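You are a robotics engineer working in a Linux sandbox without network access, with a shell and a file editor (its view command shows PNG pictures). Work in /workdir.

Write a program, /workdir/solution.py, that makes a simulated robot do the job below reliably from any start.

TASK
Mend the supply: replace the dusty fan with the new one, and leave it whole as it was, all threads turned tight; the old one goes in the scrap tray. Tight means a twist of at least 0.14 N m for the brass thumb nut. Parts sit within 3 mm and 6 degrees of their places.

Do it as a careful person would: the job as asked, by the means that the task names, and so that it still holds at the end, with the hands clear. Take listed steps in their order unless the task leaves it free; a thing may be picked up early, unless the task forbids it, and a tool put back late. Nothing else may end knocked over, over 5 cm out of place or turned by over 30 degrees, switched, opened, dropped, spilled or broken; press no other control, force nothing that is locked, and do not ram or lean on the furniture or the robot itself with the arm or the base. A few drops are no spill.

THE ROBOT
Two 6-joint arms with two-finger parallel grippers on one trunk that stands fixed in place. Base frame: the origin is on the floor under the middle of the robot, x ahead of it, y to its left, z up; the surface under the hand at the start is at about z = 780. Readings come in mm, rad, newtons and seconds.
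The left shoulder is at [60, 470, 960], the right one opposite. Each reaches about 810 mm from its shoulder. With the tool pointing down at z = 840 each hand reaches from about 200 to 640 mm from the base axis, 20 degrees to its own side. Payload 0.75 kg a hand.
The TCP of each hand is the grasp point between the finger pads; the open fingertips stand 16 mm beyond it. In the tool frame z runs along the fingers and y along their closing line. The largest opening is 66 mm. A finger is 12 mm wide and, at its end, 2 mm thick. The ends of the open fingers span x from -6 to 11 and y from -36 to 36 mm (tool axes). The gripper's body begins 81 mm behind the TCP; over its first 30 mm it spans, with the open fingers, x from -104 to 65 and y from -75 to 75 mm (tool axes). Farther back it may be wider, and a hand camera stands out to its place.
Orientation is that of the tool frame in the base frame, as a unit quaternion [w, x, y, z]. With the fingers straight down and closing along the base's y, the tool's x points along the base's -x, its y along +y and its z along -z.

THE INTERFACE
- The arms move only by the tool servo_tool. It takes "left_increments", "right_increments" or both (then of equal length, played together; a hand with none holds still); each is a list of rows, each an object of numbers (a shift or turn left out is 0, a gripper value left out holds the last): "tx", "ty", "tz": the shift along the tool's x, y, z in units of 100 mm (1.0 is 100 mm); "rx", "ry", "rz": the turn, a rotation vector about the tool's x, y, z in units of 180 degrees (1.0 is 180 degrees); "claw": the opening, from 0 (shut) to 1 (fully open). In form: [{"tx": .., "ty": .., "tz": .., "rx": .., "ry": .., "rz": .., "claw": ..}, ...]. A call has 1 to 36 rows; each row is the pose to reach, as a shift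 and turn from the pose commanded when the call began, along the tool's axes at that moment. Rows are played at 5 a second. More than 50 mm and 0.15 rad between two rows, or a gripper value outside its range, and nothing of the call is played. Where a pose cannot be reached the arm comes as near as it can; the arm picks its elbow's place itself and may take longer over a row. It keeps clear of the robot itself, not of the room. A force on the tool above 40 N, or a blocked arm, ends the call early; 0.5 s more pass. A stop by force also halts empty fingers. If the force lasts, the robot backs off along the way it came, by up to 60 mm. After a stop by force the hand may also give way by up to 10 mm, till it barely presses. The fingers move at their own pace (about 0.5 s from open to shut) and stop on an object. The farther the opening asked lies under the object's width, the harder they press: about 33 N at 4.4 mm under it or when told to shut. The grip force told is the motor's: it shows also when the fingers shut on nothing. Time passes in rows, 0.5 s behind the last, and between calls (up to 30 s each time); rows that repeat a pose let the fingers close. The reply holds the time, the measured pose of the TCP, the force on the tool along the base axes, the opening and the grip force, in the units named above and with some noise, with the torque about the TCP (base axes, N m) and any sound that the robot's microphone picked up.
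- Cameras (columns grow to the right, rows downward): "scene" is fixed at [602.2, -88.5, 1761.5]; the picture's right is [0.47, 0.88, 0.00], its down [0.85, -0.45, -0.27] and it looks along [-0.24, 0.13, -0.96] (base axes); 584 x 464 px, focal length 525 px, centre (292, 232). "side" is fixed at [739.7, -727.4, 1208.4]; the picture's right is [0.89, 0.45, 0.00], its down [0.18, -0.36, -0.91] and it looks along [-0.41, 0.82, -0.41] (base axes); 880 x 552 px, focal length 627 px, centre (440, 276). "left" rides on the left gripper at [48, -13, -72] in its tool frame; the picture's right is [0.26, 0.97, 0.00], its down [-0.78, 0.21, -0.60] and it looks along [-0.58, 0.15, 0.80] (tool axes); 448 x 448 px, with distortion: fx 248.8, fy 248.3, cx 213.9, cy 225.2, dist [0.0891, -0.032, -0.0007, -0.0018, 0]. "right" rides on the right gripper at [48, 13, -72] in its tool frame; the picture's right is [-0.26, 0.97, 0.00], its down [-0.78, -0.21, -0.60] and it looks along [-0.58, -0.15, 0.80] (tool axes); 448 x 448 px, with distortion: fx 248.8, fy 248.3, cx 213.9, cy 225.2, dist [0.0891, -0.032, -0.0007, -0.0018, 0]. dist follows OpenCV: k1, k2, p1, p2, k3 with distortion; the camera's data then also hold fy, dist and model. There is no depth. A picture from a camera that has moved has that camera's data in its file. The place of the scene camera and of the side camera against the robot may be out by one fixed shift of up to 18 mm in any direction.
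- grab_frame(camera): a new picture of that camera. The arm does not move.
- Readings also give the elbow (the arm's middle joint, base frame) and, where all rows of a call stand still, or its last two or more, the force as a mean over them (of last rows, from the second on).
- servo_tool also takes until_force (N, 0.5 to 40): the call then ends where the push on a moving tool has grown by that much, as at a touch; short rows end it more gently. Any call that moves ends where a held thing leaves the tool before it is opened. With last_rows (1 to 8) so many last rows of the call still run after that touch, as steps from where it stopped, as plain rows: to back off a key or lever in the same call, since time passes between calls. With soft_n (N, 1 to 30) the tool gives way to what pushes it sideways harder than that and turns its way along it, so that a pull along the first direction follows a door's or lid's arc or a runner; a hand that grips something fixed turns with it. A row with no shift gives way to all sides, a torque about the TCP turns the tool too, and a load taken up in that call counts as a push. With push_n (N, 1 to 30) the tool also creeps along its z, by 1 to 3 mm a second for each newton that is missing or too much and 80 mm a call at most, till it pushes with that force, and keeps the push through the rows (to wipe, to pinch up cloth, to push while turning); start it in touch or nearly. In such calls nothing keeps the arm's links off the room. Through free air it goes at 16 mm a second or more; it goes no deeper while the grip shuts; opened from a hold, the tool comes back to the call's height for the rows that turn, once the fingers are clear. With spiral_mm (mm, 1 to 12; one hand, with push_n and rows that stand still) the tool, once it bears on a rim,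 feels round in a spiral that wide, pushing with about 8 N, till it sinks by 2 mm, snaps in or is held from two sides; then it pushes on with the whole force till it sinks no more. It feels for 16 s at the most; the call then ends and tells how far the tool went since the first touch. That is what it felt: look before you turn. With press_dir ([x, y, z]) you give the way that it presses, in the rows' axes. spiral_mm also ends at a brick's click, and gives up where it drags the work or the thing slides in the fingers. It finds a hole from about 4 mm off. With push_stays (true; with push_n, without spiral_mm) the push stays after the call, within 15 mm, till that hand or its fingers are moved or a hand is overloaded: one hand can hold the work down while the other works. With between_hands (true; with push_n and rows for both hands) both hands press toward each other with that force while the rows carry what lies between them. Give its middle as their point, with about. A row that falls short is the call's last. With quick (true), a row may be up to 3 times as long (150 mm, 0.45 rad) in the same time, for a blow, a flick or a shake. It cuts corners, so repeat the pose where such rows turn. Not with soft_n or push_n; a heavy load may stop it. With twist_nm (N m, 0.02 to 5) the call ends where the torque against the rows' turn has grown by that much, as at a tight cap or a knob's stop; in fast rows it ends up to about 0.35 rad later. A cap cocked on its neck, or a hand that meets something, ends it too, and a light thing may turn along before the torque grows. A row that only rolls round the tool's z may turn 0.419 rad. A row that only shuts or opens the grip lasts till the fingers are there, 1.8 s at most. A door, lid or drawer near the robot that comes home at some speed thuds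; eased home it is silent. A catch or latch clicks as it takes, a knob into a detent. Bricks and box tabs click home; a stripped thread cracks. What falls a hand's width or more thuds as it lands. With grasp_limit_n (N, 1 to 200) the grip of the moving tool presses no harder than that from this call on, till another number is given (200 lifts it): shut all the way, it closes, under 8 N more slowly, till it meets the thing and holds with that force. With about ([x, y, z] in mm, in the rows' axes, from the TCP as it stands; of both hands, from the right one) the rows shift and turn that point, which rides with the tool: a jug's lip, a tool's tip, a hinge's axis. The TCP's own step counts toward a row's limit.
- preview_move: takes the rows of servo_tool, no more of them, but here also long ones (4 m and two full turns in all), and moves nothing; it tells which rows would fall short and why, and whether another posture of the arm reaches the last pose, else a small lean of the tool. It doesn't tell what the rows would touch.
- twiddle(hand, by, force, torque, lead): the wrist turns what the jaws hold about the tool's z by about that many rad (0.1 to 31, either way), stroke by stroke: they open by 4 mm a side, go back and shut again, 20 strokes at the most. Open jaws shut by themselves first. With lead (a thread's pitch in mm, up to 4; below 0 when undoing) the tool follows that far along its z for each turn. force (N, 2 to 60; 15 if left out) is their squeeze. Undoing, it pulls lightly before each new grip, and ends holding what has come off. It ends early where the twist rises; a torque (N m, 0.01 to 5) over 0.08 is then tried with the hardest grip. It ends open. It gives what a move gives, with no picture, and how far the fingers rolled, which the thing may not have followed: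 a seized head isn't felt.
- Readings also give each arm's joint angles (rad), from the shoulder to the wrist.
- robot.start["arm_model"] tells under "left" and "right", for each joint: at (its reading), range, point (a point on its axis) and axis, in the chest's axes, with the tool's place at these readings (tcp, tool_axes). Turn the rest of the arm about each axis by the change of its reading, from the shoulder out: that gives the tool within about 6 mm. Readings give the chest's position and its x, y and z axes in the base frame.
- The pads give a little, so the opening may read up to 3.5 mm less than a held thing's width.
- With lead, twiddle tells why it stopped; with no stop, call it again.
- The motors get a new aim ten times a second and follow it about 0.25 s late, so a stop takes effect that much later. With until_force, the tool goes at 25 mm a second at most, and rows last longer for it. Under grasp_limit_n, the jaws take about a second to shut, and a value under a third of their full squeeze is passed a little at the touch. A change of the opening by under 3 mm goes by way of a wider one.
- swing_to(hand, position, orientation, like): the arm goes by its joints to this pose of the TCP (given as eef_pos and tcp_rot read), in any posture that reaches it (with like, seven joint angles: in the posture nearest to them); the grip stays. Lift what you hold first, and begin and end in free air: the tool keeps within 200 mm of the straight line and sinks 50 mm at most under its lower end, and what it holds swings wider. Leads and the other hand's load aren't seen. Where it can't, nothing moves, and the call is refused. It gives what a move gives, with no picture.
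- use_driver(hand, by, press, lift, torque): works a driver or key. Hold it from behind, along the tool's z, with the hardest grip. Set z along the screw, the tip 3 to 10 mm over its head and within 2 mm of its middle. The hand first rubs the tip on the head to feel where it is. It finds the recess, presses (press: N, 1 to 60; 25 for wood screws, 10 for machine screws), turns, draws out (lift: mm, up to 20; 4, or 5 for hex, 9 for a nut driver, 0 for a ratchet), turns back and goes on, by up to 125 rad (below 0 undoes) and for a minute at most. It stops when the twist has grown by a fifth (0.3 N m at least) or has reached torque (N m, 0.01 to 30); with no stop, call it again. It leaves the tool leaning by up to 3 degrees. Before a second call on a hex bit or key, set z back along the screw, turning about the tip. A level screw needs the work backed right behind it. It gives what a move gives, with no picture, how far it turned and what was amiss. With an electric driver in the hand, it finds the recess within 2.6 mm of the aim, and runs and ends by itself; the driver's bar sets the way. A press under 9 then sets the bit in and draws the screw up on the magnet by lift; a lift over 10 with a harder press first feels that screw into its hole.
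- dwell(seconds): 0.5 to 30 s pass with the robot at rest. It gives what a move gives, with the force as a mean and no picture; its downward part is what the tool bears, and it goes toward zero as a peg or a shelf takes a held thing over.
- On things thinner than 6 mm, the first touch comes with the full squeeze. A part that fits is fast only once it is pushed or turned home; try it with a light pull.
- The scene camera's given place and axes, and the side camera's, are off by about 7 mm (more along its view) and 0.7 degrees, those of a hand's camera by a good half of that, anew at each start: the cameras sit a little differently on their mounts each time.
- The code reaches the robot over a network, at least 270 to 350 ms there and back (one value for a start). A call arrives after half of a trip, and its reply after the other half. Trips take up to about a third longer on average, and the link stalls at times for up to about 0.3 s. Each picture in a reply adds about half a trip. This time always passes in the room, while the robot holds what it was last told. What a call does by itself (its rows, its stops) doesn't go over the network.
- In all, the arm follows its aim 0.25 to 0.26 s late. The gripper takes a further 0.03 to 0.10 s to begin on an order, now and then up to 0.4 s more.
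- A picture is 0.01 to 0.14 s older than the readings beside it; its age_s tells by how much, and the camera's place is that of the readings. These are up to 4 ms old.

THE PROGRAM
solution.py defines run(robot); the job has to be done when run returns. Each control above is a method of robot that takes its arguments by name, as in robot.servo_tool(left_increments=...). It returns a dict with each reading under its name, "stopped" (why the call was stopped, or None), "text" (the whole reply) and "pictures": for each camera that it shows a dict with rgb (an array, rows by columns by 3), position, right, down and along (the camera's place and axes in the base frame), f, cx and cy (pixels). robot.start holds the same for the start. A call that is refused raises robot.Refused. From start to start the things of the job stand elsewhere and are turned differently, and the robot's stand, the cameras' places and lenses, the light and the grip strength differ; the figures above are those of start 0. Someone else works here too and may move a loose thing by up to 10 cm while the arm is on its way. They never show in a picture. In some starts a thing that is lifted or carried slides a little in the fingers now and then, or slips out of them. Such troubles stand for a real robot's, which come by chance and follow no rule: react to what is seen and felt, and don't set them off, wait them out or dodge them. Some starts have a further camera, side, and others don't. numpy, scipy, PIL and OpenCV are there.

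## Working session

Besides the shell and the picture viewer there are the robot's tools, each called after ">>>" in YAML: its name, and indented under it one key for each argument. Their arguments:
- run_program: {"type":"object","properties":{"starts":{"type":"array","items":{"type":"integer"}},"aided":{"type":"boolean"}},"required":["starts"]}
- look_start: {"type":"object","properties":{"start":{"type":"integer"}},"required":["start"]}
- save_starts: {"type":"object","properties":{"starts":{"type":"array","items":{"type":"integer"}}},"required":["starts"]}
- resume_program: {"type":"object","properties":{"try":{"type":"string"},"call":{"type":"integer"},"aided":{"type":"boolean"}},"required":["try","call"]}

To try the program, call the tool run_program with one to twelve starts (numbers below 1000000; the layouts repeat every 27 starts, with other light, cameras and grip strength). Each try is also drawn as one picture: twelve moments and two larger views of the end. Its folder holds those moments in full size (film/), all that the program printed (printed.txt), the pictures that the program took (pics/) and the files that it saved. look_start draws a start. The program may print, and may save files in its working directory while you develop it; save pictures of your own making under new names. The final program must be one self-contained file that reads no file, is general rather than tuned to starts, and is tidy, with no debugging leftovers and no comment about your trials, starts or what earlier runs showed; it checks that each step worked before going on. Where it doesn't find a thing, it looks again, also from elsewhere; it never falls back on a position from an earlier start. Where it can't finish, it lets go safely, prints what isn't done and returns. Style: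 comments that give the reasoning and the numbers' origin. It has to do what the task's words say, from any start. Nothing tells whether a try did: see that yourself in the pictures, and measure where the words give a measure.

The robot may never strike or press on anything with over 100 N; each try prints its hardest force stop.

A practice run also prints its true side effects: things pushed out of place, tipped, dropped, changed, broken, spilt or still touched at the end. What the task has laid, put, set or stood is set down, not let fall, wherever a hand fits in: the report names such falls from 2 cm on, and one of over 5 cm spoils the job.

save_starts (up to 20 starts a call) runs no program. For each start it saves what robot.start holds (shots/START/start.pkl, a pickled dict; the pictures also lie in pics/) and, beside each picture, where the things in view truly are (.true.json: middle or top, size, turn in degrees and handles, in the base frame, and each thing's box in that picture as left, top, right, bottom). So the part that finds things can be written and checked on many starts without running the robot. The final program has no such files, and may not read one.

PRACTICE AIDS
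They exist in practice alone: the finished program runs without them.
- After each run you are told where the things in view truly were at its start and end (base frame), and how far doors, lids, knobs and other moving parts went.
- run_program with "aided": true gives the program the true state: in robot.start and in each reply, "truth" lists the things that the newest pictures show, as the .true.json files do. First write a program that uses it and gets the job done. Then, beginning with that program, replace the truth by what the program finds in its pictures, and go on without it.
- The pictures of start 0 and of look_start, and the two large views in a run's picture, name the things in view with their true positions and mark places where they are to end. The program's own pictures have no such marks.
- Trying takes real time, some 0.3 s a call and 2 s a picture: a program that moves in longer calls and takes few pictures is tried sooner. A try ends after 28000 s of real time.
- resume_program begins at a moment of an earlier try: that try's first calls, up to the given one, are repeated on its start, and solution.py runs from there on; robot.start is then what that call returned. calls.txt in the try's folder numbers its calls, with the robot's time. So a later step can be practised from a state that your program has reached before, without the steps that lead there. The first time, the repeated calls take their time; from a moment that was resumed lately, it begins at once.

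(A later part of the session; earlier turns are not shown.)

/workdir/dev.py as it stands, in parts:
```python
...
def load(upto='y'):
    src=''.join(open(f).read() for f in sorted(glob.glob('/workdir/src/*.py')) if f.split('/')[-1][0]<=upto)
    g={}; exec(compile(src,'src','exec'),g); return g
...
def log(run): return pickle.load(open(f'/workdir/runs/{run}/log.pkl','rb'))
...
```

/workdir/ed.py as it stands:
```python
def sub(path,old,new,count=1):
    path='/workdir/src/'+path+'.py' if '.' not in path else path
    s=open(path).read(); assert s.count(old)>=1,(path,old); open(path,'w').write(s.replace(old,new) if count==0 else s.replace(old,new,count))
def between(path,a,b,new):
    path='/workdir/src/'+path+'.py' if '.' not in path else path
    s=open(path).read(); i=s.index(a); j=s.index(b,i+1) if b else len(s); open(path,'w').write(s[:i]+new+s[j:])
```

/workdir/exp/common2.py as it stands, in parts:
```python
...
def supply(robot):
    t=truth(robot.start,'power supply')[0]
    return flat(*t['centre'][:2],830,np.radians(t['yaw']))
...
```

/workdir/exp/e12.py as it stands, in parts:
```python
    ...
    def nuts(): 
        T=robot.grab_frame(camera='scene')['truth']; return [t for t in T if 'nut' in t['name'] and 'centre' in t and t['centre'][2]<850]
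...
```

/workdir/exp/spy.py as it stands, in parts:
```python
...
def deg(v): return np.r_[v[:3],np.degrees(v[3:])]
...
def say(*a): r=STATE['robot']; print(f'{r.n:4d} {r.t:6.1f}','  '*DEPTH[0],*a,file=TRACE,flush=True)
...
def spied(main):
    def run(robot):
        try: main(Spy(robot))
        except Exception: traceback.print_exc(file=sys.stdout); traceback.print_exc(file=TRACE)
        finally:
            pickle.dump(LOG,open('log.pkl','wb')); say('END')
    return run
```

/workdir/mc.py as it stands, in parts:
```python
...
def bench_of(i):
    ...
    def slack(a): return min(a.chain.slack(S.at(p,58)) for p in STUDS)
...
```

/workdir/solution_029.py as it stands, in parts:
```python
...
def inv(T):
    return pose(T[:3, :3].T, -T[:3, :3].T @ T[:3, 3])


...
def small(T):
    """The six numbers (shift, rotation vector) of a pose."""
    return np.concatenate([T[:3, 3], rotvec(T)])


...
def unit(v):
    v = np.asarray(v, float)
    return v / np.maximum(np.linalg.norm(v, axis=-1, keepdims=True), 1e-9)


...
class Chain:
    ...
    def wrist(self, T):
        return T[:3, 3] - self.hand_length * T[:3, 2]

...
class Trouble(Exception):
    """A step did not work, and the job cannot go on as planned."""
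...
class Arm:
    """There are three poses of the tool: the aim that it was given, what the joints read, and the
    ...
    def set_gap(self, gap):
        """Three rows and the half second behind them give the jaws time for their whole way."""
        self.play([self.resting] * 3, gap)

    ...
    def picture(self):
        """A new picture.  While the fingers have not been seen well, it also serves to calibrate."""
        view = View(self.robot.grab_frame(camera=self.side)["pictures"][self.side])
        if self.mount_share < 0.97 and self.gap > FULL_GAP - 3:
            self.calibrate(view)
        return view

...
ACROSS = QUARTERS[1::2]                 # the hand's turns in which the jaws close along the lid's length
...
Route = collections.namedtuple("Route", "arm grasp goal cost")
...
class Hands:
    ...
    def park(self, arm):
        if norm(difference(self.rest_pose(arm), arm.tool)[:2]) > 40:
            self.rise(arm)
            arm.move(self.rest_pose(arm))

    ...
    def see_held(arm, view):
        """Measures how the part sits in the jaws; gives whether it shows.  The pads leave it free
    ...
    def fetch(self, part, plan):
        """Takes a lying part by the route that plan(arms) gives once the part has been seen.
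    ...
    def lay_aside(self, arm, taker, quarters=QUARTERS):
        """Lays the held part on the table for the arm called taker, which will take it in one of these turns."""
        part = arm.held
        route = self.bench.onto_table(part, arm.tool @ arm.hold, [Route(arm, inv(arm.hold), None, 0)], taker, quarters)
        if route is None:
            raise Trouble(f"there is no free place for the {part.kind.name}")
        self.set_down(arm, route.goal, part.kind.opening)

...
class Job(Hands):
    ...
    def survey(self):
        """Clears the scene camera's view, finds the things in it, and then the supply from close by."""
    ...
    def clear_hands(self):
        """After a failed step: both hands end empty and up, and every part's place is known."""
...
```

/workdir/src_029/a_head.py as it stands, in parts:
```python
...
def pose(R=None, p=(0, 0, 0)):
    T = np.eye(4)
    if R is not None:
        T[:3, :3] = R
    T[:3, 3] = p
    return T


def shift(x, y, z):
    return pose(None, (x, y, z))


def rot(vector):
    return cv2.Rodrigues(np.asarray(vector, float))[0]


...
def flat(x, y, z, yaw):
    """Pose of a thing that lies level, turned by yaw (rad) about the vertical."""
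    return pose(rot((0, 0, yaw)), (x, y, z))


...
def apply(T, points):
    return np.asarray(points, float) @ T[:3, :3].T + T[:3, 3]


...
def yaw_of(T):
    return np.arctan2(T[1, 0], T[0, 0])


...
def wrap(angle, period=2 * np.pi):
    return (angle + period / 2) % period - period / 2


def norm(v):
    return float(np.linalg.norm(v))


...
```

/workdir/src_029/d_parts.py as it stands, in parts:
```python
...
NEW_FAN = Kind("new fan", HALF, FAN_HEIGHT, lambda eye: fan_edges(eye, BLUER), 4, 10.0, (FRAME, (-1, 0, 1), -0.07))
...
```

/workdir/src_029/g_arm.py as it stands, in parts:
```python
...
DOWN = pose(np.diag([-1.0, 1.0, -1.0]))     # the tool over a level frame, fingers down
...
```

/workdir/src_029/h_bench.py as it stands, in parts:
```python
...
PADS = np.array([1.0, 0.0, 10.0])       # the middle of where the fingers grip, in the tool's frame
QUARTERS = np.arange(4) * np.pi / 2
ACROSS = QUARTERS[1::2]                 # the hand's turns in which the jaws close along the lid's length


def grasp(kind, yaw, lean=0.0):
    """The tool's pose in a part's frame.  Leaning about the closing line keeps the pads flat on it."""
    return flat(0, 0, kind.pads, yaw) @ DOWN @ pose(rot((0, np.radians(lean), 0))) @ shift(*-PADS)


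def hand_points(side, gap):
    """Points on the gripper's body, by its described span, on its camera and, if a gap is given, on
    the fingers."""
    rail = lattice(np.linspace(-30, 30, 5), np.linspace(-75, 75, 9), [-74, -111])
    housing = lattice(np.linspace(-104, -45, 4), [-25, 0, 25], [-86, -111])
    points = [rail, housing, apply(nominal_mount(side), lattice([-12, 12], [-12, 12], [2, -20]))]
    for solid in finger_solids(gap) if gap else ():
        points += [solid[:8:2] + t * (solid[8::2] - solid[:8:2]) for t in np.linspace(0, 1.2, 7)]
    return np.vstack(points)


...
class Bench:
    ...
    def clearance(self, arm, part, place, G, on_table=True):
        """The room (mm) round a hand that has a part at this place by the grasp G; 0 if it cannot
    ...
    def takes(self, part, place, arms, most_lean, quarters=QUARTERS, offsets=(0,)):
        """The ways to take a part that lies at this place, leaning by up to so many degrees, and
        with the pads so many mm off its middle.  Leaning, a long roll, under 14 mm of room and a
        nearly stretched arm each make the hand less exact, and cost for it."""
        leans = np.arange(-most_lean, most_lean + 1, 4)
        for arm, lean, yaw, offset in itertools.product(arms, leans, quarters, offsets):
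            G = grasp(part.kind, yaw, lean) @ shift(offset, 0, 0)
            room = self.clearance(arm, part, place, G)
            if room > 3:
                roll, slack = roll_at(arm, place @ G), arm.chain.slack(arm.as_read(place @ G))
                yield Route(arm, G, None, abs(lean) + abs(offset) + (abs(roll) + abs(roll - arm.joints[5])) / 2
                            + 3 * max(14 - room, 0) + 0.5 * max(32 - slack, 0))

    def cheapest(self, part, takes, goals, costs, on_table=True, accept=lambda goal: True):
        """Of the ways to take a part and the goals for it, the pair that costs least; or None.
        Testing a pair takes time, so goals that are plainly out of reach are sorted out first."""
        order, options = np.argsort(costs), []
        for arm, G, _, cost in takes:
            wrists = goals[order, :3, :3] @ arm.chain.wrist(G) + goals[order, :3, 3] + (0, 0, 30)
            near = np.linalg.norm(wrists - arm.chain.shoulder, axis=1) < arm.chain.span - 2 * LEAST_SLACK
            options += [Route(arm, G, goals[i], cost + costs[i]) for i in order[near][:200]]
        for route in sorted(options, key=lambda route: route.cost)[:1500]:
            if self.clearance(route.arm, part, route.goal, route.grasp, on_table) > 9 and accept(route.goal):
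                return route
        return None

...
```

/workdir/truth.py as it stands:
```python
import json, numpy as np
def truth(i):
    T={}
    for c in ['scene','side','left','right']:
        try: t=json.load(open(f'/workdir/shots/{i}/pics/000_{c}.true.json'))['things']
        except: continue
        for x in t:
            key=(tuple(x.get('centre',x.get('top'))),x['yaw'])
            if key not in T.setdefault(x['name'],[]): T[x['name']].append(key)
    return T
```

```bash
cd /workdir && cat > t94.py <<'E'
from mc import *
bad=pickle.load(open('/tmp/bad0.pkl','rb'))+pickle.load(open('/tmp/bad1.pkl','rb'))
B={}
def ok(b,arms,part,T,skews,offs,leans,ups=(0,),sides=(0,)):
    for a in arms:
        for q,s,o,l,u,sd in itertools.product(QUARTERS,skews,offs,leans,ups,sides):
            G=flat(0,0,u,q)@shift(-o*np.sign(l)*SG,0,0)@flat(0,0,part.kind.pads,np.radians(s))@DOWN@pose(rot((0,np.radians(l),0)))@pose(rot((np.radians(sd),0,0)))@shift(*-PADS)
            if a.chain.slack(T@G)>18 and b.clearance(a,part,T,G)>3: return True
    return False
G=grasp(NEW_FAN,0,30); SG=-np.sign((G@shift(0,0,-100))[0,3]); print('wrist side for +lean',-SG,'camera x',apply(G,[50,0,-72]))
L=[-40,-36,-32,-24,24,32,36,40]
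tot=collections.Counter()
for i,name,T in bad:
    if i not in B: B[i]=bench_of(i)
    b,arms,w=B[i]; part=b.new_fan if name=='fan' else b.nuts[0]
    if name!='fan': continue
    home=part.place; part.place=T
    r=dict(skew12=ok(b,arms,part,T,(0,12,-12),(0,),L), off15=ok(b,arms,part,T,(0,),(0,15),L), both=ok(b,arms,part,T,(0,12,-12),(0,15),L),
      b44=ok(b,arms,part,T,(0,12,-12),(0,15),L+[44,-44],(0,4)),
      side=ok(b,arms,part,T,(0,12,-12),(0,15),L+[44,-44],(0,4),(0,10,-10)),
      any=ok(b,arms,part,T,range(-45,45,10),(0,15),L+[44,-44],(0,4)))
    part.place=home
    for k,v in r.items(): tot[k]+=v
    tot['n']+=1
    print(i,T[:2,3].round(),round(np.degrees(yaw_of(T))),[round(norm(T[:2,3]-a.chain.shoulder[:2])) for a in arms],''.join('x' if v else '.' for v in r.values()))
print(tot)
E
time python t94.py
```

```text
wrist side for +lean 1.0 camera x [ -1.44   0.   105.51]
2 [612.  34.] 79 [703, 747] ....xx
2 [656.  48.] 79 [731, 790] ..xxxx
2 [667.  37.] 79 [746, 791] ....xx
2 [679.  60.] 79 [743, 815] ...xxx
2 [641.  51.] 79 [716, 780] xxxxxx
2 [679.  90.] 79 [726, 835] ..xxxx
2 [690. 103.] 79 [729, 851] ..xxxx
2 [680.  88.] 79 [728, 834] ..xxxx
16 [629.  -9.] -12 [743, 732] ....xx
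16 [572.  46.] -12 [665, 727] xxxxxx
16 [615. -17.] -12 [738, 717] ...xxx
16 [630. -23.] -12 [754, 725] ....xx
16 [613. -53.] -12 [761, 693] x.xxxx
16 [612.  -4.] -12 [728, 723] ...xxx
16 [645. -51.] -12 [784, 720] ....xx
16 [653. -13.] -12 [765, 749] ......
16 [603. -15.] -12 [728, 709] ..xxxx
18 [601. -11.] -113 [724, 710] xxxxxx
20 [584. -36.] -72 [729, 680] ..xxxx
24 [648.  52.] -47 [721, 786] xxxxxx
3 [666.  67.] -126 [727, 810] .xxxxx
3 [710. 120.] -126 [738, 878] ...xxx
3 [691.  98.] -126 [732, 849] .xxxxx
3 [738. 126.] -126 [760, 903] ......
3 [709. 103.] -126 [745, 866] ...xxx
3 [691.  70.] -126 [746, 831] ...xxx
3 [696.  69.] -126 [751, 834] ......
3 [728. 126.] -126 [752, 895] ......
3 [695.  96.] -126 [737, 851] ...xxx
3 [750. 167.] -126 [753, 939] ......
7 [605.   0.] 2 [720, 720] ...xxx
7 [582.  -5.] 2 [706, 699] x.xxxx
7 [560. -51.] 2 [722, 653] x.xxxx
7 [622.  63.] 2 [693, 775] xxxxxx
7 [571. -36.] 2 [719, 671] x.xxxx
7 [623.  73.] 2 [689, 782] xxxxxx
7 [600.   4.] 2 [713, 719] ...xxx
7 [615.  33.] 2 [706, 749] ..xxxx
7 [619. -32.] 2 [751, 711] ...xxx
25 [600. 101.] -87 [654, 786] x.xxxx
25 [634. 115.] -87 [675, 820] x.xxxx
25 [699. 160.] -87 [710, 897] xxxxxx
25 [678. 143.] -87 [699, 870] x.xxxx
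25 [676. 134.] -87 [702, 863] x.xxxx
25 [693. 119.] -87 [724, 864] ..xxxx
Counter({'n': 45, 'side': 40, 'any': 40, 'b44': 35, 'both': 25, 'skew12': 15, 'off15': 9})
real	0m19.753s
user	0m19.707s
sys	0m0.165s
```

>>> save_starts:
  starts: [169]

```text
shots/169: start.pkl, pics/000_scene.true.json, pics/000_right.true.json, pics/000_left.true.json, pics/000_side.true.json
```

```bash
cd /workdir && ls exp; cat exp/spy.py exp/full.py; cat exp/e17.py; awk 'NR%12==0' runs/030_start169/calls.txt | cut -c1-110 | tail -14
```

```text
common.py
common2.py
e10.py
e11.py
e12.py
e13.py
e14.py
e15.py
e16.py
e17.py
e2.py
e3.py
e4.py
e5.py
e6.py
e7.py
e8.py
e9.py
full.py
post.py
spy.py

import pickle,traceback,time,sys
np.set_printoptions(precision=2,suppress=True,linewidth=200)
def deg(v): return np.r_[v[:3],np.degrees(v[3:])]
LOG=[]; DEPTH=[0]; STATE={}
class Spy:
    def __init__(s,robot): s._r=robot; s.start=robot.start; s.Refused=robot.Refused; s.n=0; s.t=0; s.seen={}; STATE['robot']=s
    def __getattr__(s,name):
        def f(**kw):
            r=getattr(s._r,name)(**kw); s.n+=1; s.t=r.get('time_s',s.t)
            q=dict(r); q['pictures']={c:{k:v for k,v in p.items() if k!='rgb'} for c,p in (r.get('pictures') or {}).items()}
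            LOG.append(dict(n=s.n,name=name,kw=kw,r=q))
            e=extra(r)
            if name!='grab_frame' and (e or r.get('stopped')): say('!!',name,e)
            return r
        return f
TRACE=open('trace.txt','w')
def say(*a): r=STATE['robot']; print(f'{r.n:4d} {r.t:6.1f}','  '*DEPTH[0],*a,file=TRACE,flush=True)
def extra(r): return [l for l in r['text'].split('\n') if l and not any(l.startswith(k) for k in ('time_s','left_','right_','chest','left joints','right joints'))]
def tr(*names):
    for l in LOG[::-1]:
        if l['name']=='grab_frame': return [(t['name'][-5:],t.get('centre'),t['yaw'],t.get('tilt')) for t in l['r'].get('truth',[]) if any(n in t['name'] for n in names) and 'centre' in t]
def name_of(x):
    if isinstance(x,Arm): return x.side[0].upper()
    if isinstance(x,Part): return x.kind.name
    if isinstance(x,np.ndarray) and x.shape==(4,4): return str(x[:3,3].round(1))
    if isinstance(x,(int,float,np.floating)): return f'{x:.1f}'
    return ''
def trace(cls,name,after=None,enter=True):
    raw=cls.__dict__[name]; static=isinstance(raw,staticmethod); f=raw.__func__ if static else raw
    def g(*a,**k):
        if enter: say(name,*[name_of(x) for x in a]); DEPTH[0]+=1
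        try: out=f(*a,**k)
        except Trouble as e: say('xx',name,e); raise
        finally: DEPTH[0]-=enter
        if after: after(out,*a)
        return out
    setattr(cls,name,staticmethod(g) if static else g)
def keep(**k):
    for l in LOG[::-1]:
        if l['name']=='grab_frame': l.setdefault('fits',[]).append(k); return
def saw_supply(out,job,arm,*a):
    P=inv(job.supply.place)@arm.tool; f=STATE['lid']
    keep(kind='lid',T=f.T,mount=arm.mount,gap=arm.gap,parts=[p.name for p in job.supply.parts],nuts=set(job.supply.nuts),hold=arm.hold if arm.held else None,held=arm.held.kind.name if arm.held else None,score=f.score)
    say(f'lid {f.score:.2f} tcp',P[:3,3].round(1),f'tilt {tilt_of(P@DOWN):.1f} at',job.supply.place[:2,3].round(0),f'{np.degrees(yaw_of(job.supply.place)):.0f}','err',deg(np.r_[0,0,arm.sag,arm.tilt])[2:5].round(1))
def saw_part(out,job,arm,part,*a):
    f=STATE['part']; keep(kind=part.kind.name,T=f.T,mount=arm.mount,gap=arm.gap,score=f.score)
    say(f'part {part.kind.name} {f.score:.2f} at',part.place[:3,3].round(1),f'{np.degrees(yaw_of(part.place)):.0f} tcp',(inv(part.place)@arm.tool)[:3,3].round(1),'err',deg(np.r_[0,0,arm.sag,arm.tilt])[2:5].round(1),tr(part.kind.name))
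def saw_held(out,arm,view):
    f=STATE['part']; keep(kind='held '+arm.held.kind.name,T=f.T,mount=arm.mount,gap=arm.gap,score=f.score)
    say(f'held {f.score:.2f}',len(STATE['all']),arm.hold[:3,3].round(1),'axis',np.degrees(arm.hold[:2,2]).round(1),'gap',arm.gap)
_fits=Kind.fits
def fits(*a,**k):
    for f in _fits(*a,**k): STATE['part']=f; yield f
Kind.fits=fits
_refined=Kind.refined
def refined(*a,**k):
    f=_refined(*a,**k); STATE.setdefault('all',[]).append(f); return f
Kind.refined=refined
_held=Hands.see_held
def held(arm,view):
    STATE['all']=[]; out=_held(arm,view); A=STATE['all']
    STATE['part']=next((f for f in A if np.allclose(f.T,arm.mount@arm.hold)),max(A,key=lambda f:f.score)); return out
Hands.see_held=staticmethod(held)
_round=Hands.right_way_round
def rwr(self,view,T):
    say('label',np.array([likeness(label_print(view,T@flat(0,0,0,y)),self.label) for y in QUARTERS])); return _round(self,view,T)
Hands.right_way_round=rwr
trace(Supply,'fit',lambda out,*a:STATE.update(lid=out),False)
trace(Hands,'see_supply',saw_supply,False); trace(Hands,'see_part',saw_part,False); trace(Hands,'see_held',saw_held,False)
trace(Hands,'align',lambda out,*a:say('aligned'),False)
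trace(Job,'nut_height',lambda out,*a:say('nut height',None if out is None else round(out,2),a[0].supply.nuts,f"{STATE['part'].score:.2f}",tr('nut','supply')),False)
trace(Job,'sits',lambda out,job,part,floor,view:say('sits',out,f"{STATE['part'].score:.2f}",deg(small(inv(job.seat(floor))@job.worker.camera@STATE['part'].T))),False)
trace(Arm,'twist',lambda out,arm,*a:say('twist',a,out,f'roll {arm.roll:.2f} gap {arm.gap} M',arm.reading('ft_torque')),False)
trace(Arm,'tap',lambda out,arm,down:say(f'tap {down:.1f} -> {out:.1f}'),False)
trace(Arm,'correct',lambda out,arm,d,*a:say('correct',deg(d/.85).round(1)),False)
trace(Arm,'move',lambda out,arm,goal,*a:say('move',arm.side[0],goal[:3,3].round(0),'miss',deg(difference(arm.tool,goal)).round(1),f'slack {arm.chain.slack(arm.read):.0f} lead',(arm.lead[:,1]*1000).round().astype(int)),False)
trace(Arm,'roll_to',lambda out,arm,*a:say(f'rolled {arm.roll:.2f} gap {arm.gap} M',arm.reading('ft_torque')),False)
trace(Arm,'grip',lambda out,arm,*a:say('gripped',arm.gap,arm.reading('grip_force'),arm.hold[:3,3].round(1)),False)
trace(Job,'held_on_lid',lambda P,*a:say('on lid',P[:3,3].round(2),'rot',np.degrees(rotvec(flat(0,0,0,0)@P)).round(1) if not a[0].worker.held.kind.round else np.degrees(P[:2,2]).round(1),tr(a[0].worker.held.kind.name)),False)
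for n in ('fetch','find','set_down','lay_aside','visit_supply','close_in'): trace(Hands,n)
for n in Job.__dict__:
    if n in ('survey','draw_near','round_nut','take_off_nut','nut_comes_off','put_on_nut','screw_down','take_off','scrap_old_fan','lay_in_tray','make_ready','thread_on','mount','tighten','clear_hands','recover','find_on_supply','pick_up','put_away','slide','push_back','start_nut','comes_away','lift_off','lower_on'): trace(Job,n)
def spied(main):
    def run(robot):
        try: main(Spy(robot))
        except Exception: traceback.print_exc(file=sys.stdout); traceback.print_exc(file=TRACE)
        finally:
            pickle.dump(LOG,open('log.pkl','wb')); say('END')
    return run
run=spied(lambda robot: Job(robot).mend())
def main(robot):
    forced=2.0 if int(robot.start['left_eef_pos'][0]*10)%3 else 2.4
    Job.stroke=property(lambda s:forced,lambda s,v:None); print('stroke',forced)
    Job(robot).mend()
run=spied(main)
156 310.1 s grab_frame
168 332.7 s servo_tool
180 361.3 s servo_tool
192 381.9 s grab_frame
204 402.7 s servo_tool
216 431.7 s grab_frame
228 457.9 s servo_tool
240 489.7 s grab_frame
252 519.1 s servo_tool
264 546.6 s grab_frame
276 575.6 s servo_tool
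288 597.1 s grab_frame
300 626.3 s servo_tool
312 647.9 s grab_frame
```

```bash
cd /workdir && cat > t95.py <<'E'
from mc import *
b,arms,w=bench_of(169); part=b.new_fan; T=part.place=flat(595,-36,780,np.radians(-1))
print([a.chain.shoulder for a in arms],arms[0].chain.span,w.side)
for a in arms:
  for q in QUARTERS:
    for s,o,u,sd in itertools.product((0,12,-12),(0,15),(0,4),(0,10,-10)):
      row=[]
      for l in (-48,-44,-40,-36,-32,32,36,40,44,48):
        G=flat(0,0,u,q)@shift(o*np.sign(l),0,0)@flat(0,0,part.kind.pads,np.radians(s))@DOWN@pose(rot((0,np.radians(l),0)))@pose(rot((np.radians(sd),0,0)))@shift(*-PADS)
        sl=min(a.chain.slack(shift(0,0,z)@T@G) for z in (0,30)); c=b.clearance(a,part,T,G)
        if sl>18 and c>3: row.append(f'{l}:s{sl:.0f},c{c:.0f}')
      if row and (sd==0 or (s==0 and o==0)): print(a.side,round(np.degrees(q)),'skew',s,'off',o,'up',u,'side',sd,*row)
G=grasp(NEW_FAN,0,40); print(apply(G,[[50,0,-72],[0,0,-200]]))
E
python t95.py
```

```text
[array([ 60.19, 469.89, 959.9 ]), array([  60.01, -470.11,  959.9 ])] 605.8819528475217 left
right 0 skew 0 off 0 up 4 side 0 -44:s20,c4
right 0 skew 0 off 0 up 4 side -10 -32:s21,c4
right 0 skew 12 off 0 up 0 side 0 -36:s21,c5
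right 0 skew 12 off 0 up 4 side 0 -44:s40,c4 -40:s31,c5 -36:s21,c5
right 0 skew 12 off 15 up 4 side 0 -32:s21,c4
right 90 skew 0 off 0 up 4 side 10 -40:s24,c3
right 90 skew -12 off 15 up 4 side 0 -40:s24,c4
right 180 skew 12 off 0 up 0 side 0 36:s23,c5
right 180 skew 12 off 0 up 4 side 0 36:s23,c5 40:s32,c5
right 180 skew 12 off 15 up 4 side 0 32:s22,c4
[[ 15.17   0.   104.31]
 [135.75   0.   170.23]]
```

```bash
cd /workdir && cat > t96.py <<'E'
from dev import *
# leaning grasps that were made in earlier aided runs
import re
for f in sorted(glob.glob('runs/0[12]*/log.pkl')):
    run=f.split('/')[1]
    if run[:3] not in ('013','014','019','022','028'): continue
    L=pickle.load(open(f,'rb')); out=[]; prev={}
    for l in L:
        r=l['r']
        for s in ('left','right'):
            if f'{s}_finger_gap' in r:
                g=r[f'{s}_finger_gap']
                if prev.get(s,0)>60 and 44<g<56 and r[f'{s}_eef_pos'][2]<815:
                    w,x,y,z=r[f'{s}_tcp_rot']; R=Rotation.from_quat([x,y,z,w]).as_matrix()
                    lean=np.degrees(np.arcsin(R[2,0]))
                    if abs(lean)>18: out.append(f"n{l['n']} {s[0]} lean {lean:.0f} gap {g} at {np.round(r[s+'_eef_pos']).astype(int).tolist()}")
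                prev[s]=g
    if out: print(run,*out,sep=' | ')
E
python t96.py
```

```text
013_start56 | n186 r lean -22 gap 48.6 at [344, 5, 803] | n229 l lean -22 gap 48.6 at [598, 105, 801]
013_start58 | n176 r lean -22 gap 48.8 at [515, -193, 797] | n286 r lean -38 gap 49.0 at [342, 96, 797]
013_start63 | n207 r lean -25 gap 48.7 at [532, -25, 800]
013_start70 | n202 r lean 25 gap 48.7 at [550, -37, 792]
014_start72 | n199 r lean -21 gap 48.8 at [520, -38, 801]
014_start73 | n248 r lean -37 gap 49.0 at [572, -306, 801]
014_start74 | n186 l lean -19 gap 48.9 at [416, -50, 798]
014_start76 | n182 r lean -20 gap 48.7 at [471, -135, 802]
014_start78 | n214 r lean -34 gap 48.9 at [561, -6, 804]
014_start79 | n228 l lean -23 gap 48.8 at [618, 169, 804]
014_start84 | n267 l lean -31 gap 48.8 at [661, 149, 808]
019_start105 | n218 r lean -35 gap 48.9 at [562, -6, 806]
019_start110 | n210 l lean -23 gap 48.7 at [598, 106, 800]
019_start111 | n265 l lean -30 gap 49.0 at [660, 150, 804]
019_start112 | n196 r lean -22 gap 48.6 at [515, -198, 797] | n268 r lean -39 gap 49.0 at [343, 88, 799]
019_start115 | n244 l lean -40 gap 48.9 at [544, 34, 799]
022_start117 | n292 r lean -25 gap 48.8 at [533, -25, 800]
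022_start124 | n217 r lean 25 gap 48.6 at [552, -39, 791] | n287 l lean -21 gap 48.6 at [332, 60, 799]
022_start127 | n250 r lean -37 gap 48.6 at [584, -306, 802]
028_start138 | n258 l lean -30 gap 48.7 at [659, 149, 803]
028_start165 | n291 l lean -31 gap 48.8 at [661, 149, 805]
```

```bash
cd /workdir && cat ed.py build.sh && python - <<'E'
from ed import *
sub('h_bench','''ACROSS = QUARTERS[1::2]                 # the hand's turns in which the jaws close along the lid's length
''','''ACROSS = QUARTERS[1::2]                 # the hand's turns in which the jaws close along the lid's length
ALL_ROUND = np.radians(np.arange(0, 360, 15))
ASKEW = (QUARTERS[:, None] + np.radians([0, 15, -15])).ravel()      # the open jaws still clear a fan by 4 mm
''')
between('h_bench','def grasp(kind','def hand_points','''def grasp(kind, yaw, lean=0.0, offset=0.0):
    """The tool's pose in a part's frame, with the pads so many mm along its side from the middle.

    Leaning about the closing line keeps the pads flat on it.  Beyond 40 degrees, the hand rises by
    a mm for each, to keep the fingertips and the camera off the table."""
    along = rot((0, 0, yaw - wrap(yaw, np.pi / 2)))[:2, 0]
    pads = flat(*offset * along, kind.pads + max(abs(lean) - 40, 0), yaw)
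    return pads @ DOWN @ pose(rot((0, np.radians(lean), 0))) @ shift(*-PADS)


''')
sub('h_bench','G = grasp(part.kind, yaw, lean) @ shift(offset, 0, 0)','G = grasp(part.kind, yaw, lean, offset)')
sub('h_bench','''    def cheapest(self''','''    def awkward_takes(self, part, arms):
        """The ways that are left where a part lies far out, or close beside another thing: a nut
        is taken in any turn, the others a little askew and up to 12 mm off their middle."""
        ways = (ALL_ROUND, (0,)) if part.kind.round else (ASKEW, (0, 12, -12))
        return self.takes(part, part.place, arms, 44, *ways)

    def cheapest(self''')
E
grep -n "def grasp" -A12 src/h_bench.py | head -30; cat exp/e16.py
```

```text
def sub(path,old,new,count=1):
    path='/workdir/src/'+path+'.py' if '.' not in path else path
    s=open(path).read(); assert s.count(old)>=1,(path,old); open(path,'w').write(s.replace(old,new) if count==0 else s.replace(old,new,count))
def between(path,a,b,new):
    path='/workdir/src/'+path+'.py' if '.' not in path else path
    s=open(path).read(); i=s.index(a); j=s.index(b,i+1) if b else len(s); open(path,'w').write(s[:i]+new+s[j:])
#!/bin/bash
# build.sh MAIN : library + main file -> solution.py
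cat src/[a-y]*.py "$@" > solution.py; python3 -m py_compile solution.py
13:def grasp(kind, yaw, lean=0.0, offset=0.0):
14-    """The tool's pose in a part's frame, with the pads so many mm along its side from the middle.
15-
16-    Leaning about the closing line keeps the pads flat on it.  Beyond 40 degrees, the hand rises by
17-    a mm for each, to keep the fingertips and the camera off the table."""
18-    along = rot((0, 0, yaw - wrap(yaw, np.pi / 2)))[:2, 0]
19-    pads = flat(*offset * along, kind.pads + max(abs(lean) - 40, 0), yaw)
20-    return pads @ DOWN @ pose(rot((0, np.radians(lean), 0))) @ shift(*-PADS)
21-
22-
23-def hand_points(side, gap):
24-    """Points on the gripper's body, by its described span, on its camera and, if a gap is given, on
25-    the fingers."""
def main(robot):
    j=Job(robot); j.survey(); a=j.worker; rng=np.random.default_rng(int(abs(j.supply.place[0,3])*100))
    def state():
        T=robot.grab_frame(camera=a.side)['truth']; S=[t for t in T if 'supply' in t['name']][0]
        return np.array(S['centre'][:2]),S['yaw'],S.get('tilt'),[round((t['yaw']-S['yaw']+180)%360-180) for t in T if 'nut' in t['name']]
    h=state(); G=[]
    def note(tag):
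        s=state(); G.append(f'{tag} {(s[0]-h[0]).round()} {s[1]-h[1]:.0f} t{s[2]}')
    relax=a.relax
    def rl():
        note('moved'); relax(); note('relaxed')
    a.relax=rl
    for k in range(3):
        for out in (1,0):
            G.clear(); note('before')
            try:
                if out:
                    way=unit((a.chain.shoulder-j.supply.home[:3,3])*[1,1,0]); way=rot((0,0,rng.uniform(-.7,.7)))@way
                    goal=shift(*way*46)@j.supply.home@flat(0,0,0,rng.uniform(-.25,.25)); G.append(f'want {(way[:2]*46).round()}')
                    j.slide(goal)
                else: j.push_back()
            except Trouble as e: G.append(f'TROUBLE {e}'); j.clear_hands(); j.visit_supply(a,66)
            note('end'); say('SLIDE','out' if out else 'back',' | '.join(G),'believed',(j.supply.place-j.supply.home)[:2,3].round(),state()[3])
    for arm in j.arms: j.park(arm)
run=spied(main)
```

```bash
cd /workdir && cat > exp/e18.py <<'E'
def main(robot):
    j=Job(robot); j.survey(); b=j.bench; fan=b.new_fan
    j.right_way_round=lambda view,T: np.eye(4)
    rng=np.random.default_rng(int(abs(j.supply.place[0,3])*100))
    def truth():
        t=[t for t in robot.grab_frame(camera='scene')['truth'] if 'new fan' in t['name']]
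        return (t[0]['centre'],t[0]['yaw'],t[0].get('tilt')) if t else None
    def grip(self,part,place):
        hold=inv(self.tool)@place; before=truth()
        self.set_gap(0); g=self.gap; self.set_gap(0)
        say('GRIP gap',g,self.gap,'truth',before,truth())
        if not 44<self.gap<63: self.set_gap(66); raise Trouble('missed')
        if self.gap<52:
            across=hold[:3,np.abs(hold[1,:2]).argmax()]
            middle=apply(hold,(0,0,part.kind.pads))*[1,0,1]
            R=rot(np.cross(across,[0,np.sign(across[1]),0]))@hold[:3,:3]
            hold=pose(R,middle)@shift(0,0,-part.kind.pads)
        self.held,self.hold=part,hold
    Arm.grip=grip
    V=[(15,0,36),(15,12,44),(0,12,44),(15,0,44),(15,12,32)]
    for skew,off,lean in V:
        sign=rng.choice([-1,-1,1]) if lean<44 else -1
        say('VARIANT',skew,off,sign*lean)
        def plan(arms):
            R=[]
            for arm in arms:
                for q in QUARTERS:
                    for s in (skew,-skew):
                        G=grasp(NEW_FAN,q+np.radians(s),sign*lean,sign*off); room=b.clearance(arm,fan,fan.place,G)
                        way=unit((arm.chain.wrist(fan.place@G)-fan.place[:3,3])[:2])@unit((arm.chain.shoulder-fan.place[:3,3])[:2])
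                        if room>3 and way>0.6: R.append(Route(arm,G,None,3*max(14-room,0)-10*way+0.05*arm.chain.slack(fan.place@G)))
            return min(R,key=lambda r:r.cost,default=None)
        try:
            if plan(j.arms) is None: say('RESULT none'); continue
            r=j.fetch(fan,plan); h=r.arm.hold.copy(); ok=j.see_held(r.arm,r.arm.picture())
            say('LIFTED gap',r.arm.gap,'seen',ok,'change',deg(small(inv(h)@r.arm.hold)).round(1),truth())
            j.lay_aside(r.arm,j.worker,ACROSS); say('RESULT ok',truth())
        except Trouble as e:
            say('RESULT TROUBLE',e,truth())
            try: j.clear_hands()
            except Trouble as e: say('RESULT worse',e); break
    for arm in j.arms: j.park(arm)
run=spied(main)
E
./build.sh exp/spy.py exp/e18.py
```

```text
(no output)
```

>>> run_program:
  starts: [2,3,7,16,25,20]
  aided: true

```text
start 2: the program ran to its end; ended at 187 s after 106 calls; force stops 0; side effects: none; picture: runs/032_start2/film.png
truly, at the start (base frame, mm): power supply middle [441.0, 145.0, 822.0], turned -108.0 degrees; new fan middle [601.0, 99.0, 790.0], turned 79.0 degrees; fan guard middle [433.0, 121.0, 853.0], turned -108.0 degrees; brass thumb nut middle [420.0, 146.0, 864.0], turned -108.0 degrees; brass thumb nut middle [446.0, 96.0, 864.0], turned -108.0 degrees; dusty fan middle [433.0, 121.0, 840.0], turned -108.0 degrees; scrap top [513.0, -25.0, 784.0], turned -89.0 degrees; scrap tray middle [513.0, -25.0, 794.0], turned -89.0 degrees
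truly, at the end (base frame, mm): power supply middle [441.0, 145.0, 822.0], turned -108.0 degrees; new fan middle [563.0, 252.0, 790.0], turned 81.0 degrees; fan guard middle [433.0, 121.0, 853.0], turned -108.0 degrees; brass thumb nut middle [420.0, 146.0, 864.0], turned -108.0 degrees; brass thumb nut middle [446.0, 96.0, 864.0], turned -108.0 degrees; dusty fan middle [433.0, 121.0, 840.0], turned -108.0 degrees; scrap top [513.0, -25.0, 784.0], turned -89.0 degrees
truly, parts that move: test key slides from 0 (shut) to 2 (open) mm: -0 at the start, -0 to -0 on the way, -0 at the end; node 4 power button slides from 0 (shut) to 1 (open) mm: -0 at the start, -0 to -0 on the way, -0 at the end

start 3: the program ran to its end; ended at 481 s after 198 calls; force stops 0; side effects: none; picture: runs/032_start3/film.png
truly, at the start (base frame, mm): power supply middle [493.0, 83.0, 822.0], turned -131.0 degrees; new fan middle [662.0, 143.0, 790.0], turned -126.0 degrees; fan guard middle [476.0, 64.0, 853.0], turned -131.0 degrees; brass thumb nut middle [475.0, 92.0, 864.0], turned -131.0 degrees; brass thumb nut middle [478.0, 36.0, 864.0], turned -131.0 degrees; dusty fan middle [476.0, 64.0, 840.0], turned -131.0 degrees; scrap top [549.0, -157.0, 784.0], turned -115.0 degrees; scrap tray middle [549.0, -157.0, 794.0], turned -115.0 degrees
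truly, at the end (base frame, mm): power supply middle [493.0, 83.0, 822.0], turned -131.0 degrees; new fan middle [678.0, 97.0, 805.0], turned 62.0 degrees; fan guard middle [476.0, 64.0, 853.0], turned -131.0 degrees; brass thumb nut middle [475.0, 92.0, 864.0], turned -131.0 degrees; brass thumb nut middle [478.0, 36.0, 864.0], turned -131.0 degrees; dusty fan middle [476.0, 64.0, 840.0], turned -131.0 degrees; scrap top [549.0, -157.0, 784.0], turned -115.0 degrees; scrap tray middle [549.0, -157.0, 794.0], turned -115.0 degrees
truly, parts that move: test key slides from 0 (shut) to 2 (open) mm: -0 at the start, -0 to -0 on the way, -0 at the end; node 4 power button slides from 0 (shut) to 1 (open) mm: -0 at the start, -0 to -0 on the way, -0 at the end

start 7: the program ran to its end; ended at 19 s after 9 calls; force stops 0; side effects: none; picture: runs/032_start7/film.png
truly, at the start (base frame, mm): power supply middle [433.0, 80.0, 822.0], turned -95.0 degrees; new fan middle [541.0, 27.0, 790.0], turned 2.0 degrees; fan guard middle [431.0, 55.0, 853.0], turned -95.0 degrees; brass thumb nut middle [413.0, 77.0, 864.0], turned -95.0 degrees; brass thumb nut middle [449.0, 33.0, 864.0], turned -95.0 degrees; dusty fan middle [431.0, 55.0, 840.0], turned -95.0 degrees; scrap top [515.0, -147.0, 784.0], turned -107.0 degrees; scrap tray middle [515.0, -147.0, 794.0], turned -107.0 degrees
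truly, at the end (base frame, mm): power supply middle [433.0, 80.0, 822.0], turned -95.0 degrees; new fan middle [541.0, 27.0, 790.0], turned 2.0 degrees; fan guard middle [431.0, 55.0, 853.0], turned -95.0 degrees; brass thumb nut middle [413.0, 77.0, 864.0], turned -95.0 degrees; brass thumb nut middle [449.0, 33.0, 864.0], turned -95.0 degrees; dusty fan middle [431.0, 55.0, 840.0], turned -95.0 degrees; scrap top [515.0, -147.0, 784.0], turned -107.0 degrees; scrap tray middle [515.0, -147.0, 794.0], turned -107.0 degrees

start 16: the program ran to its end; ended at 311 s after 188 calls; force stops 0; side effects: none; picture: runs/032_start16/film.png
truly, at the start (base frame, mm): power supply middle [441.0, 68.0, 822.0], turned -171.0 degrees; new fan middle [557.0, -38.0, 790.0], turned -12.0 degrees; fan guard middle [416.0, 64.0, 853.0], turned -171.0 degrees; brass thumb nut middle [432.0, 87.0, 864.0], turned -171.0 degrees; brass thumb nut middle [400.0, 41.0, 864.0], turned -171.0 degrees; dusty fan middle [416.0, 64.0, 840.0], turned -171.0 degrees; scrap top [494.0, -187.0, 784.0], turned 34.0 degrees; scrap tray middle [494.0, -187.0, 794.0], turned 34.0 degrees
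truly, at the end (base frame, mm): power supply middle [441.0, 68.0, 822.0], turned -171.0 degrees; new fan middle [334.0, 169.0, 790.0], turned -43.0 degrees; fan guard middle [416.0, 64.0, 853.0], turned -171.0 degrees; brass thumb nut middle [432.0, 87.0, 864.0], turned -171.0 degrees; brass thumb nut middle [400.0, 41.0, 864.0], turned -171.0 degrees; dusty fan middle [416.0, 64.0, 840.0], turned -171.0 degrees; scrap top [494.0, -187.0, 784.0], turned 34.0 degrees; scrap tray middle [494.0, -187.0, 794.0], turned 34.0 degrees
truly, parts that move: test key slides from 0 (shut) to 2 (open) mm: -0 at the start, -0 to -0 on the way, -0 at the end

start 25: the program ran to its end; ended at 306 s after 182 calls; force stops 0; side effects: none; picture: runs/032_start25/film.png
truly, at the start (base frame, mm): power supply middle [484.0, 90.0, 822.0], turned -149.0 degrees; new fan middle [622.0, 175.0, 790.0], turned -87.0 degrees; fan guard middle [463.0, 77.0, 853.0], turned -149.0 degrees; brass thumb nut middle [470.0, 105.0, 864.0], turned -149.0 degrees; brass thumb nut middle [456.0, 50.0, 864.0], turned -149.0 degrees; dusty fan middle [463.0, 77.0, 840.0], turned -149.0 degrees; scrap top [357.0, -90.0, 784.0], turned 76.0 degrees; scrap tray middle [357.0, -90.0, 794.0], turned 76.0 degrees
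truly, at the end (base frame, mm): power supply middle [484.0, 90.0, 822.0], turned -149.0 degrees; new fan middle [571.0, 273.0, 790.0], turned -96.0 degrees; fan guard middle [463.0, 77.0, 853.0], turned -149.0 degrees; brass thumb nut middle [470.0, 105.0, 864.0], turned -149.0 degrees; brass thumb nut middle [456.0, 50.0, 864.0], turned -149.0 degrees; dusty fan middle [463.0, 77.0, 840.0], turned -149.0 degrees; scrap top [357.0, -90.0, 784.0], turned 76.0 degrees; foam crumb middle [638.0, 302.0, 781.0], turned -139.0 degrees; scrap tray middle [357.0, -90.0, 794.0], turned 76.0 degrees
truly, parts that move: node 4 power button slides from 0 (shut) to 1 (open) mm: -0 at the start, -0 to -0 on the way, -0 at the end

start 20: the program ran to its end; ended at 199 s after 124 calls; force stops 0; side effects: none; picture: runs/032_start20/film.png
truly, at the start (base frame, mm): power supply middle [335.0, -3.0, 822.0], turned -122.0 degrees; new fan middle [505.0, -61.0, 790.0], turned -72.0 degrees; fan guard middle [322.0, -24.0, 853.0], turned -122.0 degrees; brass thumb nut middle [316.0, 4.0, 864.0], turned -122.0 degrees; brass thumb nut middle [328.0, -51.0, 864.0], turned -122.0 degrees; dusty fan middle [322.0, -24.0, 840.0], turned -122.0 degrees; scrap top [511.0, 58.0, 784.0], turned 177.0 degrees; scrap tray middle [511.0, 58.0, 794.0], turned 177.0 degrees
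truly, at the end (base frame, mm): power supply middle [335.0, -3.0, 822.0], turned -122.0 degrees; new fan middle [426.0, -134.0, 790.0], turned -60.0 degrees; fan guard middle [322.0, -24.0, 853.0], turned -122.0 degrees; brass thumb nut middle [316.0, 4.0, 864.0], turned -122.0 degrees; brass thumb nut middle [328.0, -51.0, 864.0], turned -122.0 degrees; dusty fan middle [322.0, -24.0, 840.0], turned -122.0 degrees; scrap top [511.0, 58.0, 784.0], turned 177.0 degrees
truly, parts that move: test key slides from 0 (shut) to 2 (open) mm: -0 at the start, -0 to -0 on the way, -0 at the end
```

```bash
cd /workdir && for s in 2 3 7 16 25 20; do echo "== $s"; grep -E "VARIANT|GRIP|LIFTED|RESULT|!!" runs/032_start$s/trace.txt | cut -c1-190; done
```

```text
== 2
   8   12.2  VARIANT 15 0 36
  20   33.3  RESULT TROUBLE no hand can get at the new fan ([601.0, 99.0, 790.0], 79.0, 0)
  20   33.3  VARIANT 15 12 -44
  20   33.3  RESULT none
  20   33.3  VARIANT 0 12 -44
  20   33.3  RESULT none
  20   33.3  VARIANT 15 0 -44
  50   90.6    GRIP gap 50.9 50.9 truth ([601.0, 99.0, 790.0], 79.0, 0) ([603.0, 96.0, 791.0], 86.0, 0)
  53   94.3  LIFTED gap 50.9 seen True change [-2.9  0.8 -0.3  1.7 -0.2 -6.6] ([604.0, 96.0, 832.0], 86.0, 0)
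  65  116.8  RESULT ok ([556.0, 247.0, 790.0], 86.0, 0)
  65  116.8  VARIANT 15 12 -32
  89  153.7    GRIP gap 51.8 51.8 truth ([556.0, 247.0, 790.0], 86.0, 0) ([557.0, 242.0, 791.0], 82.0, 1)
  92  157.4  LIFTED gap 51.8 seen True change [ 3.  -2.4  0.4  0.6 -0.2 10.2] ([559.0, 244.0, 833.0], 82.0, 0)
 104  178.8  RESULT ok ([563.0, 252.0, 790.0], 81.0, 0)
== 3
   8   12.8  VARIANT 15 0 -36
  26   44.7  RESULT TROUBLE the new fan is not to be seen ([678.0, 97.0, 805.0], 62.0, 90)
  27   50.3  VARIANT 15 12 -44
  69  153.1  RESULT TROUBLE the new fan is not to be seen ([678.0, 97.0, 805.0], 62.0, 90)
  69  153.1  VARIANT 0 12 -44
 111  259.1  RESULT TROUBLE the new fan is not to be seen ([678.0, 97.0, 805.0], 62.0, 90)
 111  259.1  VARIANT 15 0 -44
 153  366.7  RESULT TROUBLE the new fan is not to be seen ([678.0, 97.0, 805.0], 62.0, 90)
 153  366.7  VARIANT 15 12 32
 197  476.6  RESULT TROUBLE the new fan is not to be seen ([678.0, 97.0, 805.0], 62.0, 90)
== 7
   8   12.3  VARIANT 15 0 36
   8   12.3  RESULT none
   8   12.3  VARIANT 15 12 -44
   8   12.3  RESULT none
   8   12.3  VARIANT 0 12 -44
   8   12.3  RESULT none
   8   12.3  VARIANT 15 0 -44
   8   12.3  RESULT none
   8   12.3  VARIANT 15 12 -32
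   8   12.3  RESULT none
== 16
   8   12.7  VARIANT 15 0 -36
  32   52.1    GRIP gap 51.2 51.2 truth ([557.0, -38.0, 790.0], -12.0, 0) ([558.0, -37.0, 791.0], -19.0, 0)
  35   55.8  LIFTED gap 51.0 seen True change [ 1.6  0.2  0.  -0.4  0.2  7.4] ([554.0, -38.0, 830.0], -19.0, 1)
  47   79.8  RESULT ok ([326.0, 162.0, 790.0], -20.0, 0)
  47   79.8  VARIANT 15 12 -44
  67  110.8    GRIP gap 51.2 51.2 truth ([326.0, 162.0, 790.0], -20.0, 0) ([329.0, 165.0, 791.0], -26.0, 0)
  70  114.4  LIFTED gap 51.2 seen True change [ 2.9  2.  -0.  -1.   0.2  5.3] ([326.0, 166.0, 833.0], -26.0, 1)
  82  135.7  RESULT ok ([330.0, 168.0, 790.0], -29.0, 0)
  82  135.7  VARIANT 0 12 -44
 102  166.0    GRIP gap 49.0 49.0 truth ([330.0, 168.0, 790.0], -29.0, 0) ([329.0, 169.0, 791.0], -30.0, 0)
 105  169.6  LIFTED gap 49.0 seen True change [ 0.6 -0.3  0.  -0.9  0.4 -0.3] ([329.0, 170.0, 837.0], -29.0, 1)
 118  192.5  RESULT ok ([330.0, 169.0, 790.0], -30.0, 0)
 118  192.5  VARIANT 15 0 -44
 136  220.7    GRIP gap 49.1 49.1 truth ([330.0, 169.0, 790.0], -30.0, 0) ([332.0, 173.0, 791.0], -44.0, 1)
 139  224.4  LIFTED gap 49.1 seen True change [ 4.4 -0.5 -0.1 -2.3 -0.1  0.6] ([332.0, 173.0, 832.0], -43.0, 1)
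 151  245.8  RESULT ok ([336.0, 169.0, 790.0], -44.0, 0)
 151  245.8  VARIANT 15 12 -32
 171  276.5    GRIP gap 52.9 52.9 truth ([336.0, 169.0, 790.0], -44.0, 0) ([337.0, 169.0, 790.0], -43.0, 0)
 174  280.1  LIFTED gap 52.7 seen True change [ 0.9 -0.5  0.2  0.1  0.1  0.7] ([336.0, 168.0, 831.0], -43.0, 0)
 186  301.1  RESULT ok ([334.0, 169.0, 790.0], -43.0, 0)
== 25
   8   12.3  VARIANT 15 0 36
  28   43.9    GRIP gap 51.4 51.4 truth ([622.0, 175.0, 790.0], -87.0, 0) ([623.0, 173.0, 791.0], -81.0, 1)
  31   47.5  LIFTED gap 51.4 seen True change [-0.4 -2.5 -0.2  0.   0.7 -8.2] ([622.0, 173.0, 832.0], -81.0, 1)
  43   69.6  RESULT ok ([569.0, 263.0, 790.0], -79.0, 0)
  43   69.6  VARIANT 15 12 -44
  62  101.1    GRIP gap 53.3 53.3 truth ([569.0, 263.0, 790.0], -79.0, 0) ([570.0, 262.0, 791.0], -79.0, 0)
  65  104.7  LIFTED gap 53.3 seen True change [ 1.2 -0.7  0.3  0.1 -0.2  0.9] ([569.0, 261.0, 837.0], -79.0, 0)
  77  126.2  RESULT ok ([572.0, 263.0, 790.0], -79.0, 0)
  77  126.2  VARIANT 0 12 -44
  95  156.8    GRIP gap 48.8 48.8 truth ([572.0, 263.0, 790.0], -79.0, 0) ([574.0, 262.0, 791.0], -79.0, 1)
  98  160.5  LIFTED gap 48.8 seen True change [ 0.7  0.3  0.1  1.   0.2 -0.2] ([573.0, 262.0, 833.0], -79.0, 1)
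 110  182.1  RESULT ok ([570.0, 274.0, 790.0], -78.0, 0)
 110  182.1  VARIANT 15 0 -44
 130  213.0    GRIP gap 50.3 50.3 truth ([570.0, 274.0, 790.0], -78.0, 0) ([571.0, 275.0, 791.0], -87.0, 0)
 133  216.6  LIFTED gap 50.3 seen True change [-0.1  0.3 -0.1 -0.3  0.3  5.5] ([569.0, 274.0, 834.0], -87.0, 1)
 145  238.7  RESULT ok ([573.0, 272.0, 790.0], -89.0, 0)
 145  238.7  VARIANT 15 12 32
 164  270.0    GRIP gap 51.1 51.1 truth ([573.0, 272.0, 790.0], -89.0, 0) ([578.0, 271.0, 791.0], -96.0, 0)
 167  273.6  LIFTED gap 51.1 seen True change [ 3.2  1.8 -0.3 -0.7  0.2  8.4] ([576.0, 270.0, 835.0], -96.0, 1)
 179  295.3  RESULT ok ([571.0, 273.0, 790.0], -96.0, 0)
== 20
   8   12.8  VARIANT 15 0 -36
  27   42.3    GRIP gap 51.0 51.0 truth ([505.0, -61.0, 790.0], -72.0, 0) ([507.0, -59.0, 791.0], -65.0, 1)
  30   46.1  LIFTED gap 50.8 seen True change [ 2.2 -0.7 -0.1  0.1  0.2 -7.4] ([505.0, -58.0, 833.0], -65.0, 1)
  42   68.2  RESULT ok ([423.0, -134.0, 790.0], -63.0, 0)
  42   68.2  VARIANT 15 12 -44
  45   76.0      !! servo_tool ["right hand out of reach, approached as far as the arm can: row 2 (row 2: the arm can't take that pose from this posture; short by 6.0 mm and 0.0 rad)"]
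  46   76.0  RESULT TROUBLE the right hand was stopped: out of reach ([423.0, -134.0, 790.0], -63.0, 0)
  48   79.5  VARIANT 0 12 -44
  69  108.6    GRIP gap 48.7 48.7 truth ([423.0, -134.0, 790.0], -63.0, 0) ([424.0, -134.0, 791.0], -63.0, 0)
  72  112.2  LIFTED gap 48.7 seen True change [-0.  -0.3 -0.  -0.7  0.1 -0.2] ([424.0, -133.0, 836.0], -63.0, 0)
  84  132.8  RESULT ok ([422.0, -137.0, 790.0], -63.0, 0)
  84  132.8  VARIANT 15 0 -44
  87  140.3      !! servo_tool ["right hand out of reach, approached as far as the arm can: row 2 (row 2: the arm can't take that pose from this posture; short by 5.0 mm and 0.0 rad)"]
  88  140.3  RESULT TROUBLE the right hand was stopped: out of reach ([422.0, -137.0, 790.0], -63.0, 0)
  90  144.0  VARIANT 15 12 -32
 107  166.6    GRIP gap 52.5 52.5 truth ([422.0, -137.0, 790.0], -63.0, 0) ([424.0, -137.0, 791.0], -61.0, 0)
 110  170.2  LIFTED gap 52.5 seen True change [ 1.4 -0.   0.2  0.2  0.3  2.6] ([423.0, -136.0, 835.0], -61.0, 1)
 122  191.4  RESULT ok ([426.0, -134.0, 790.0], -60.0, 0)
```

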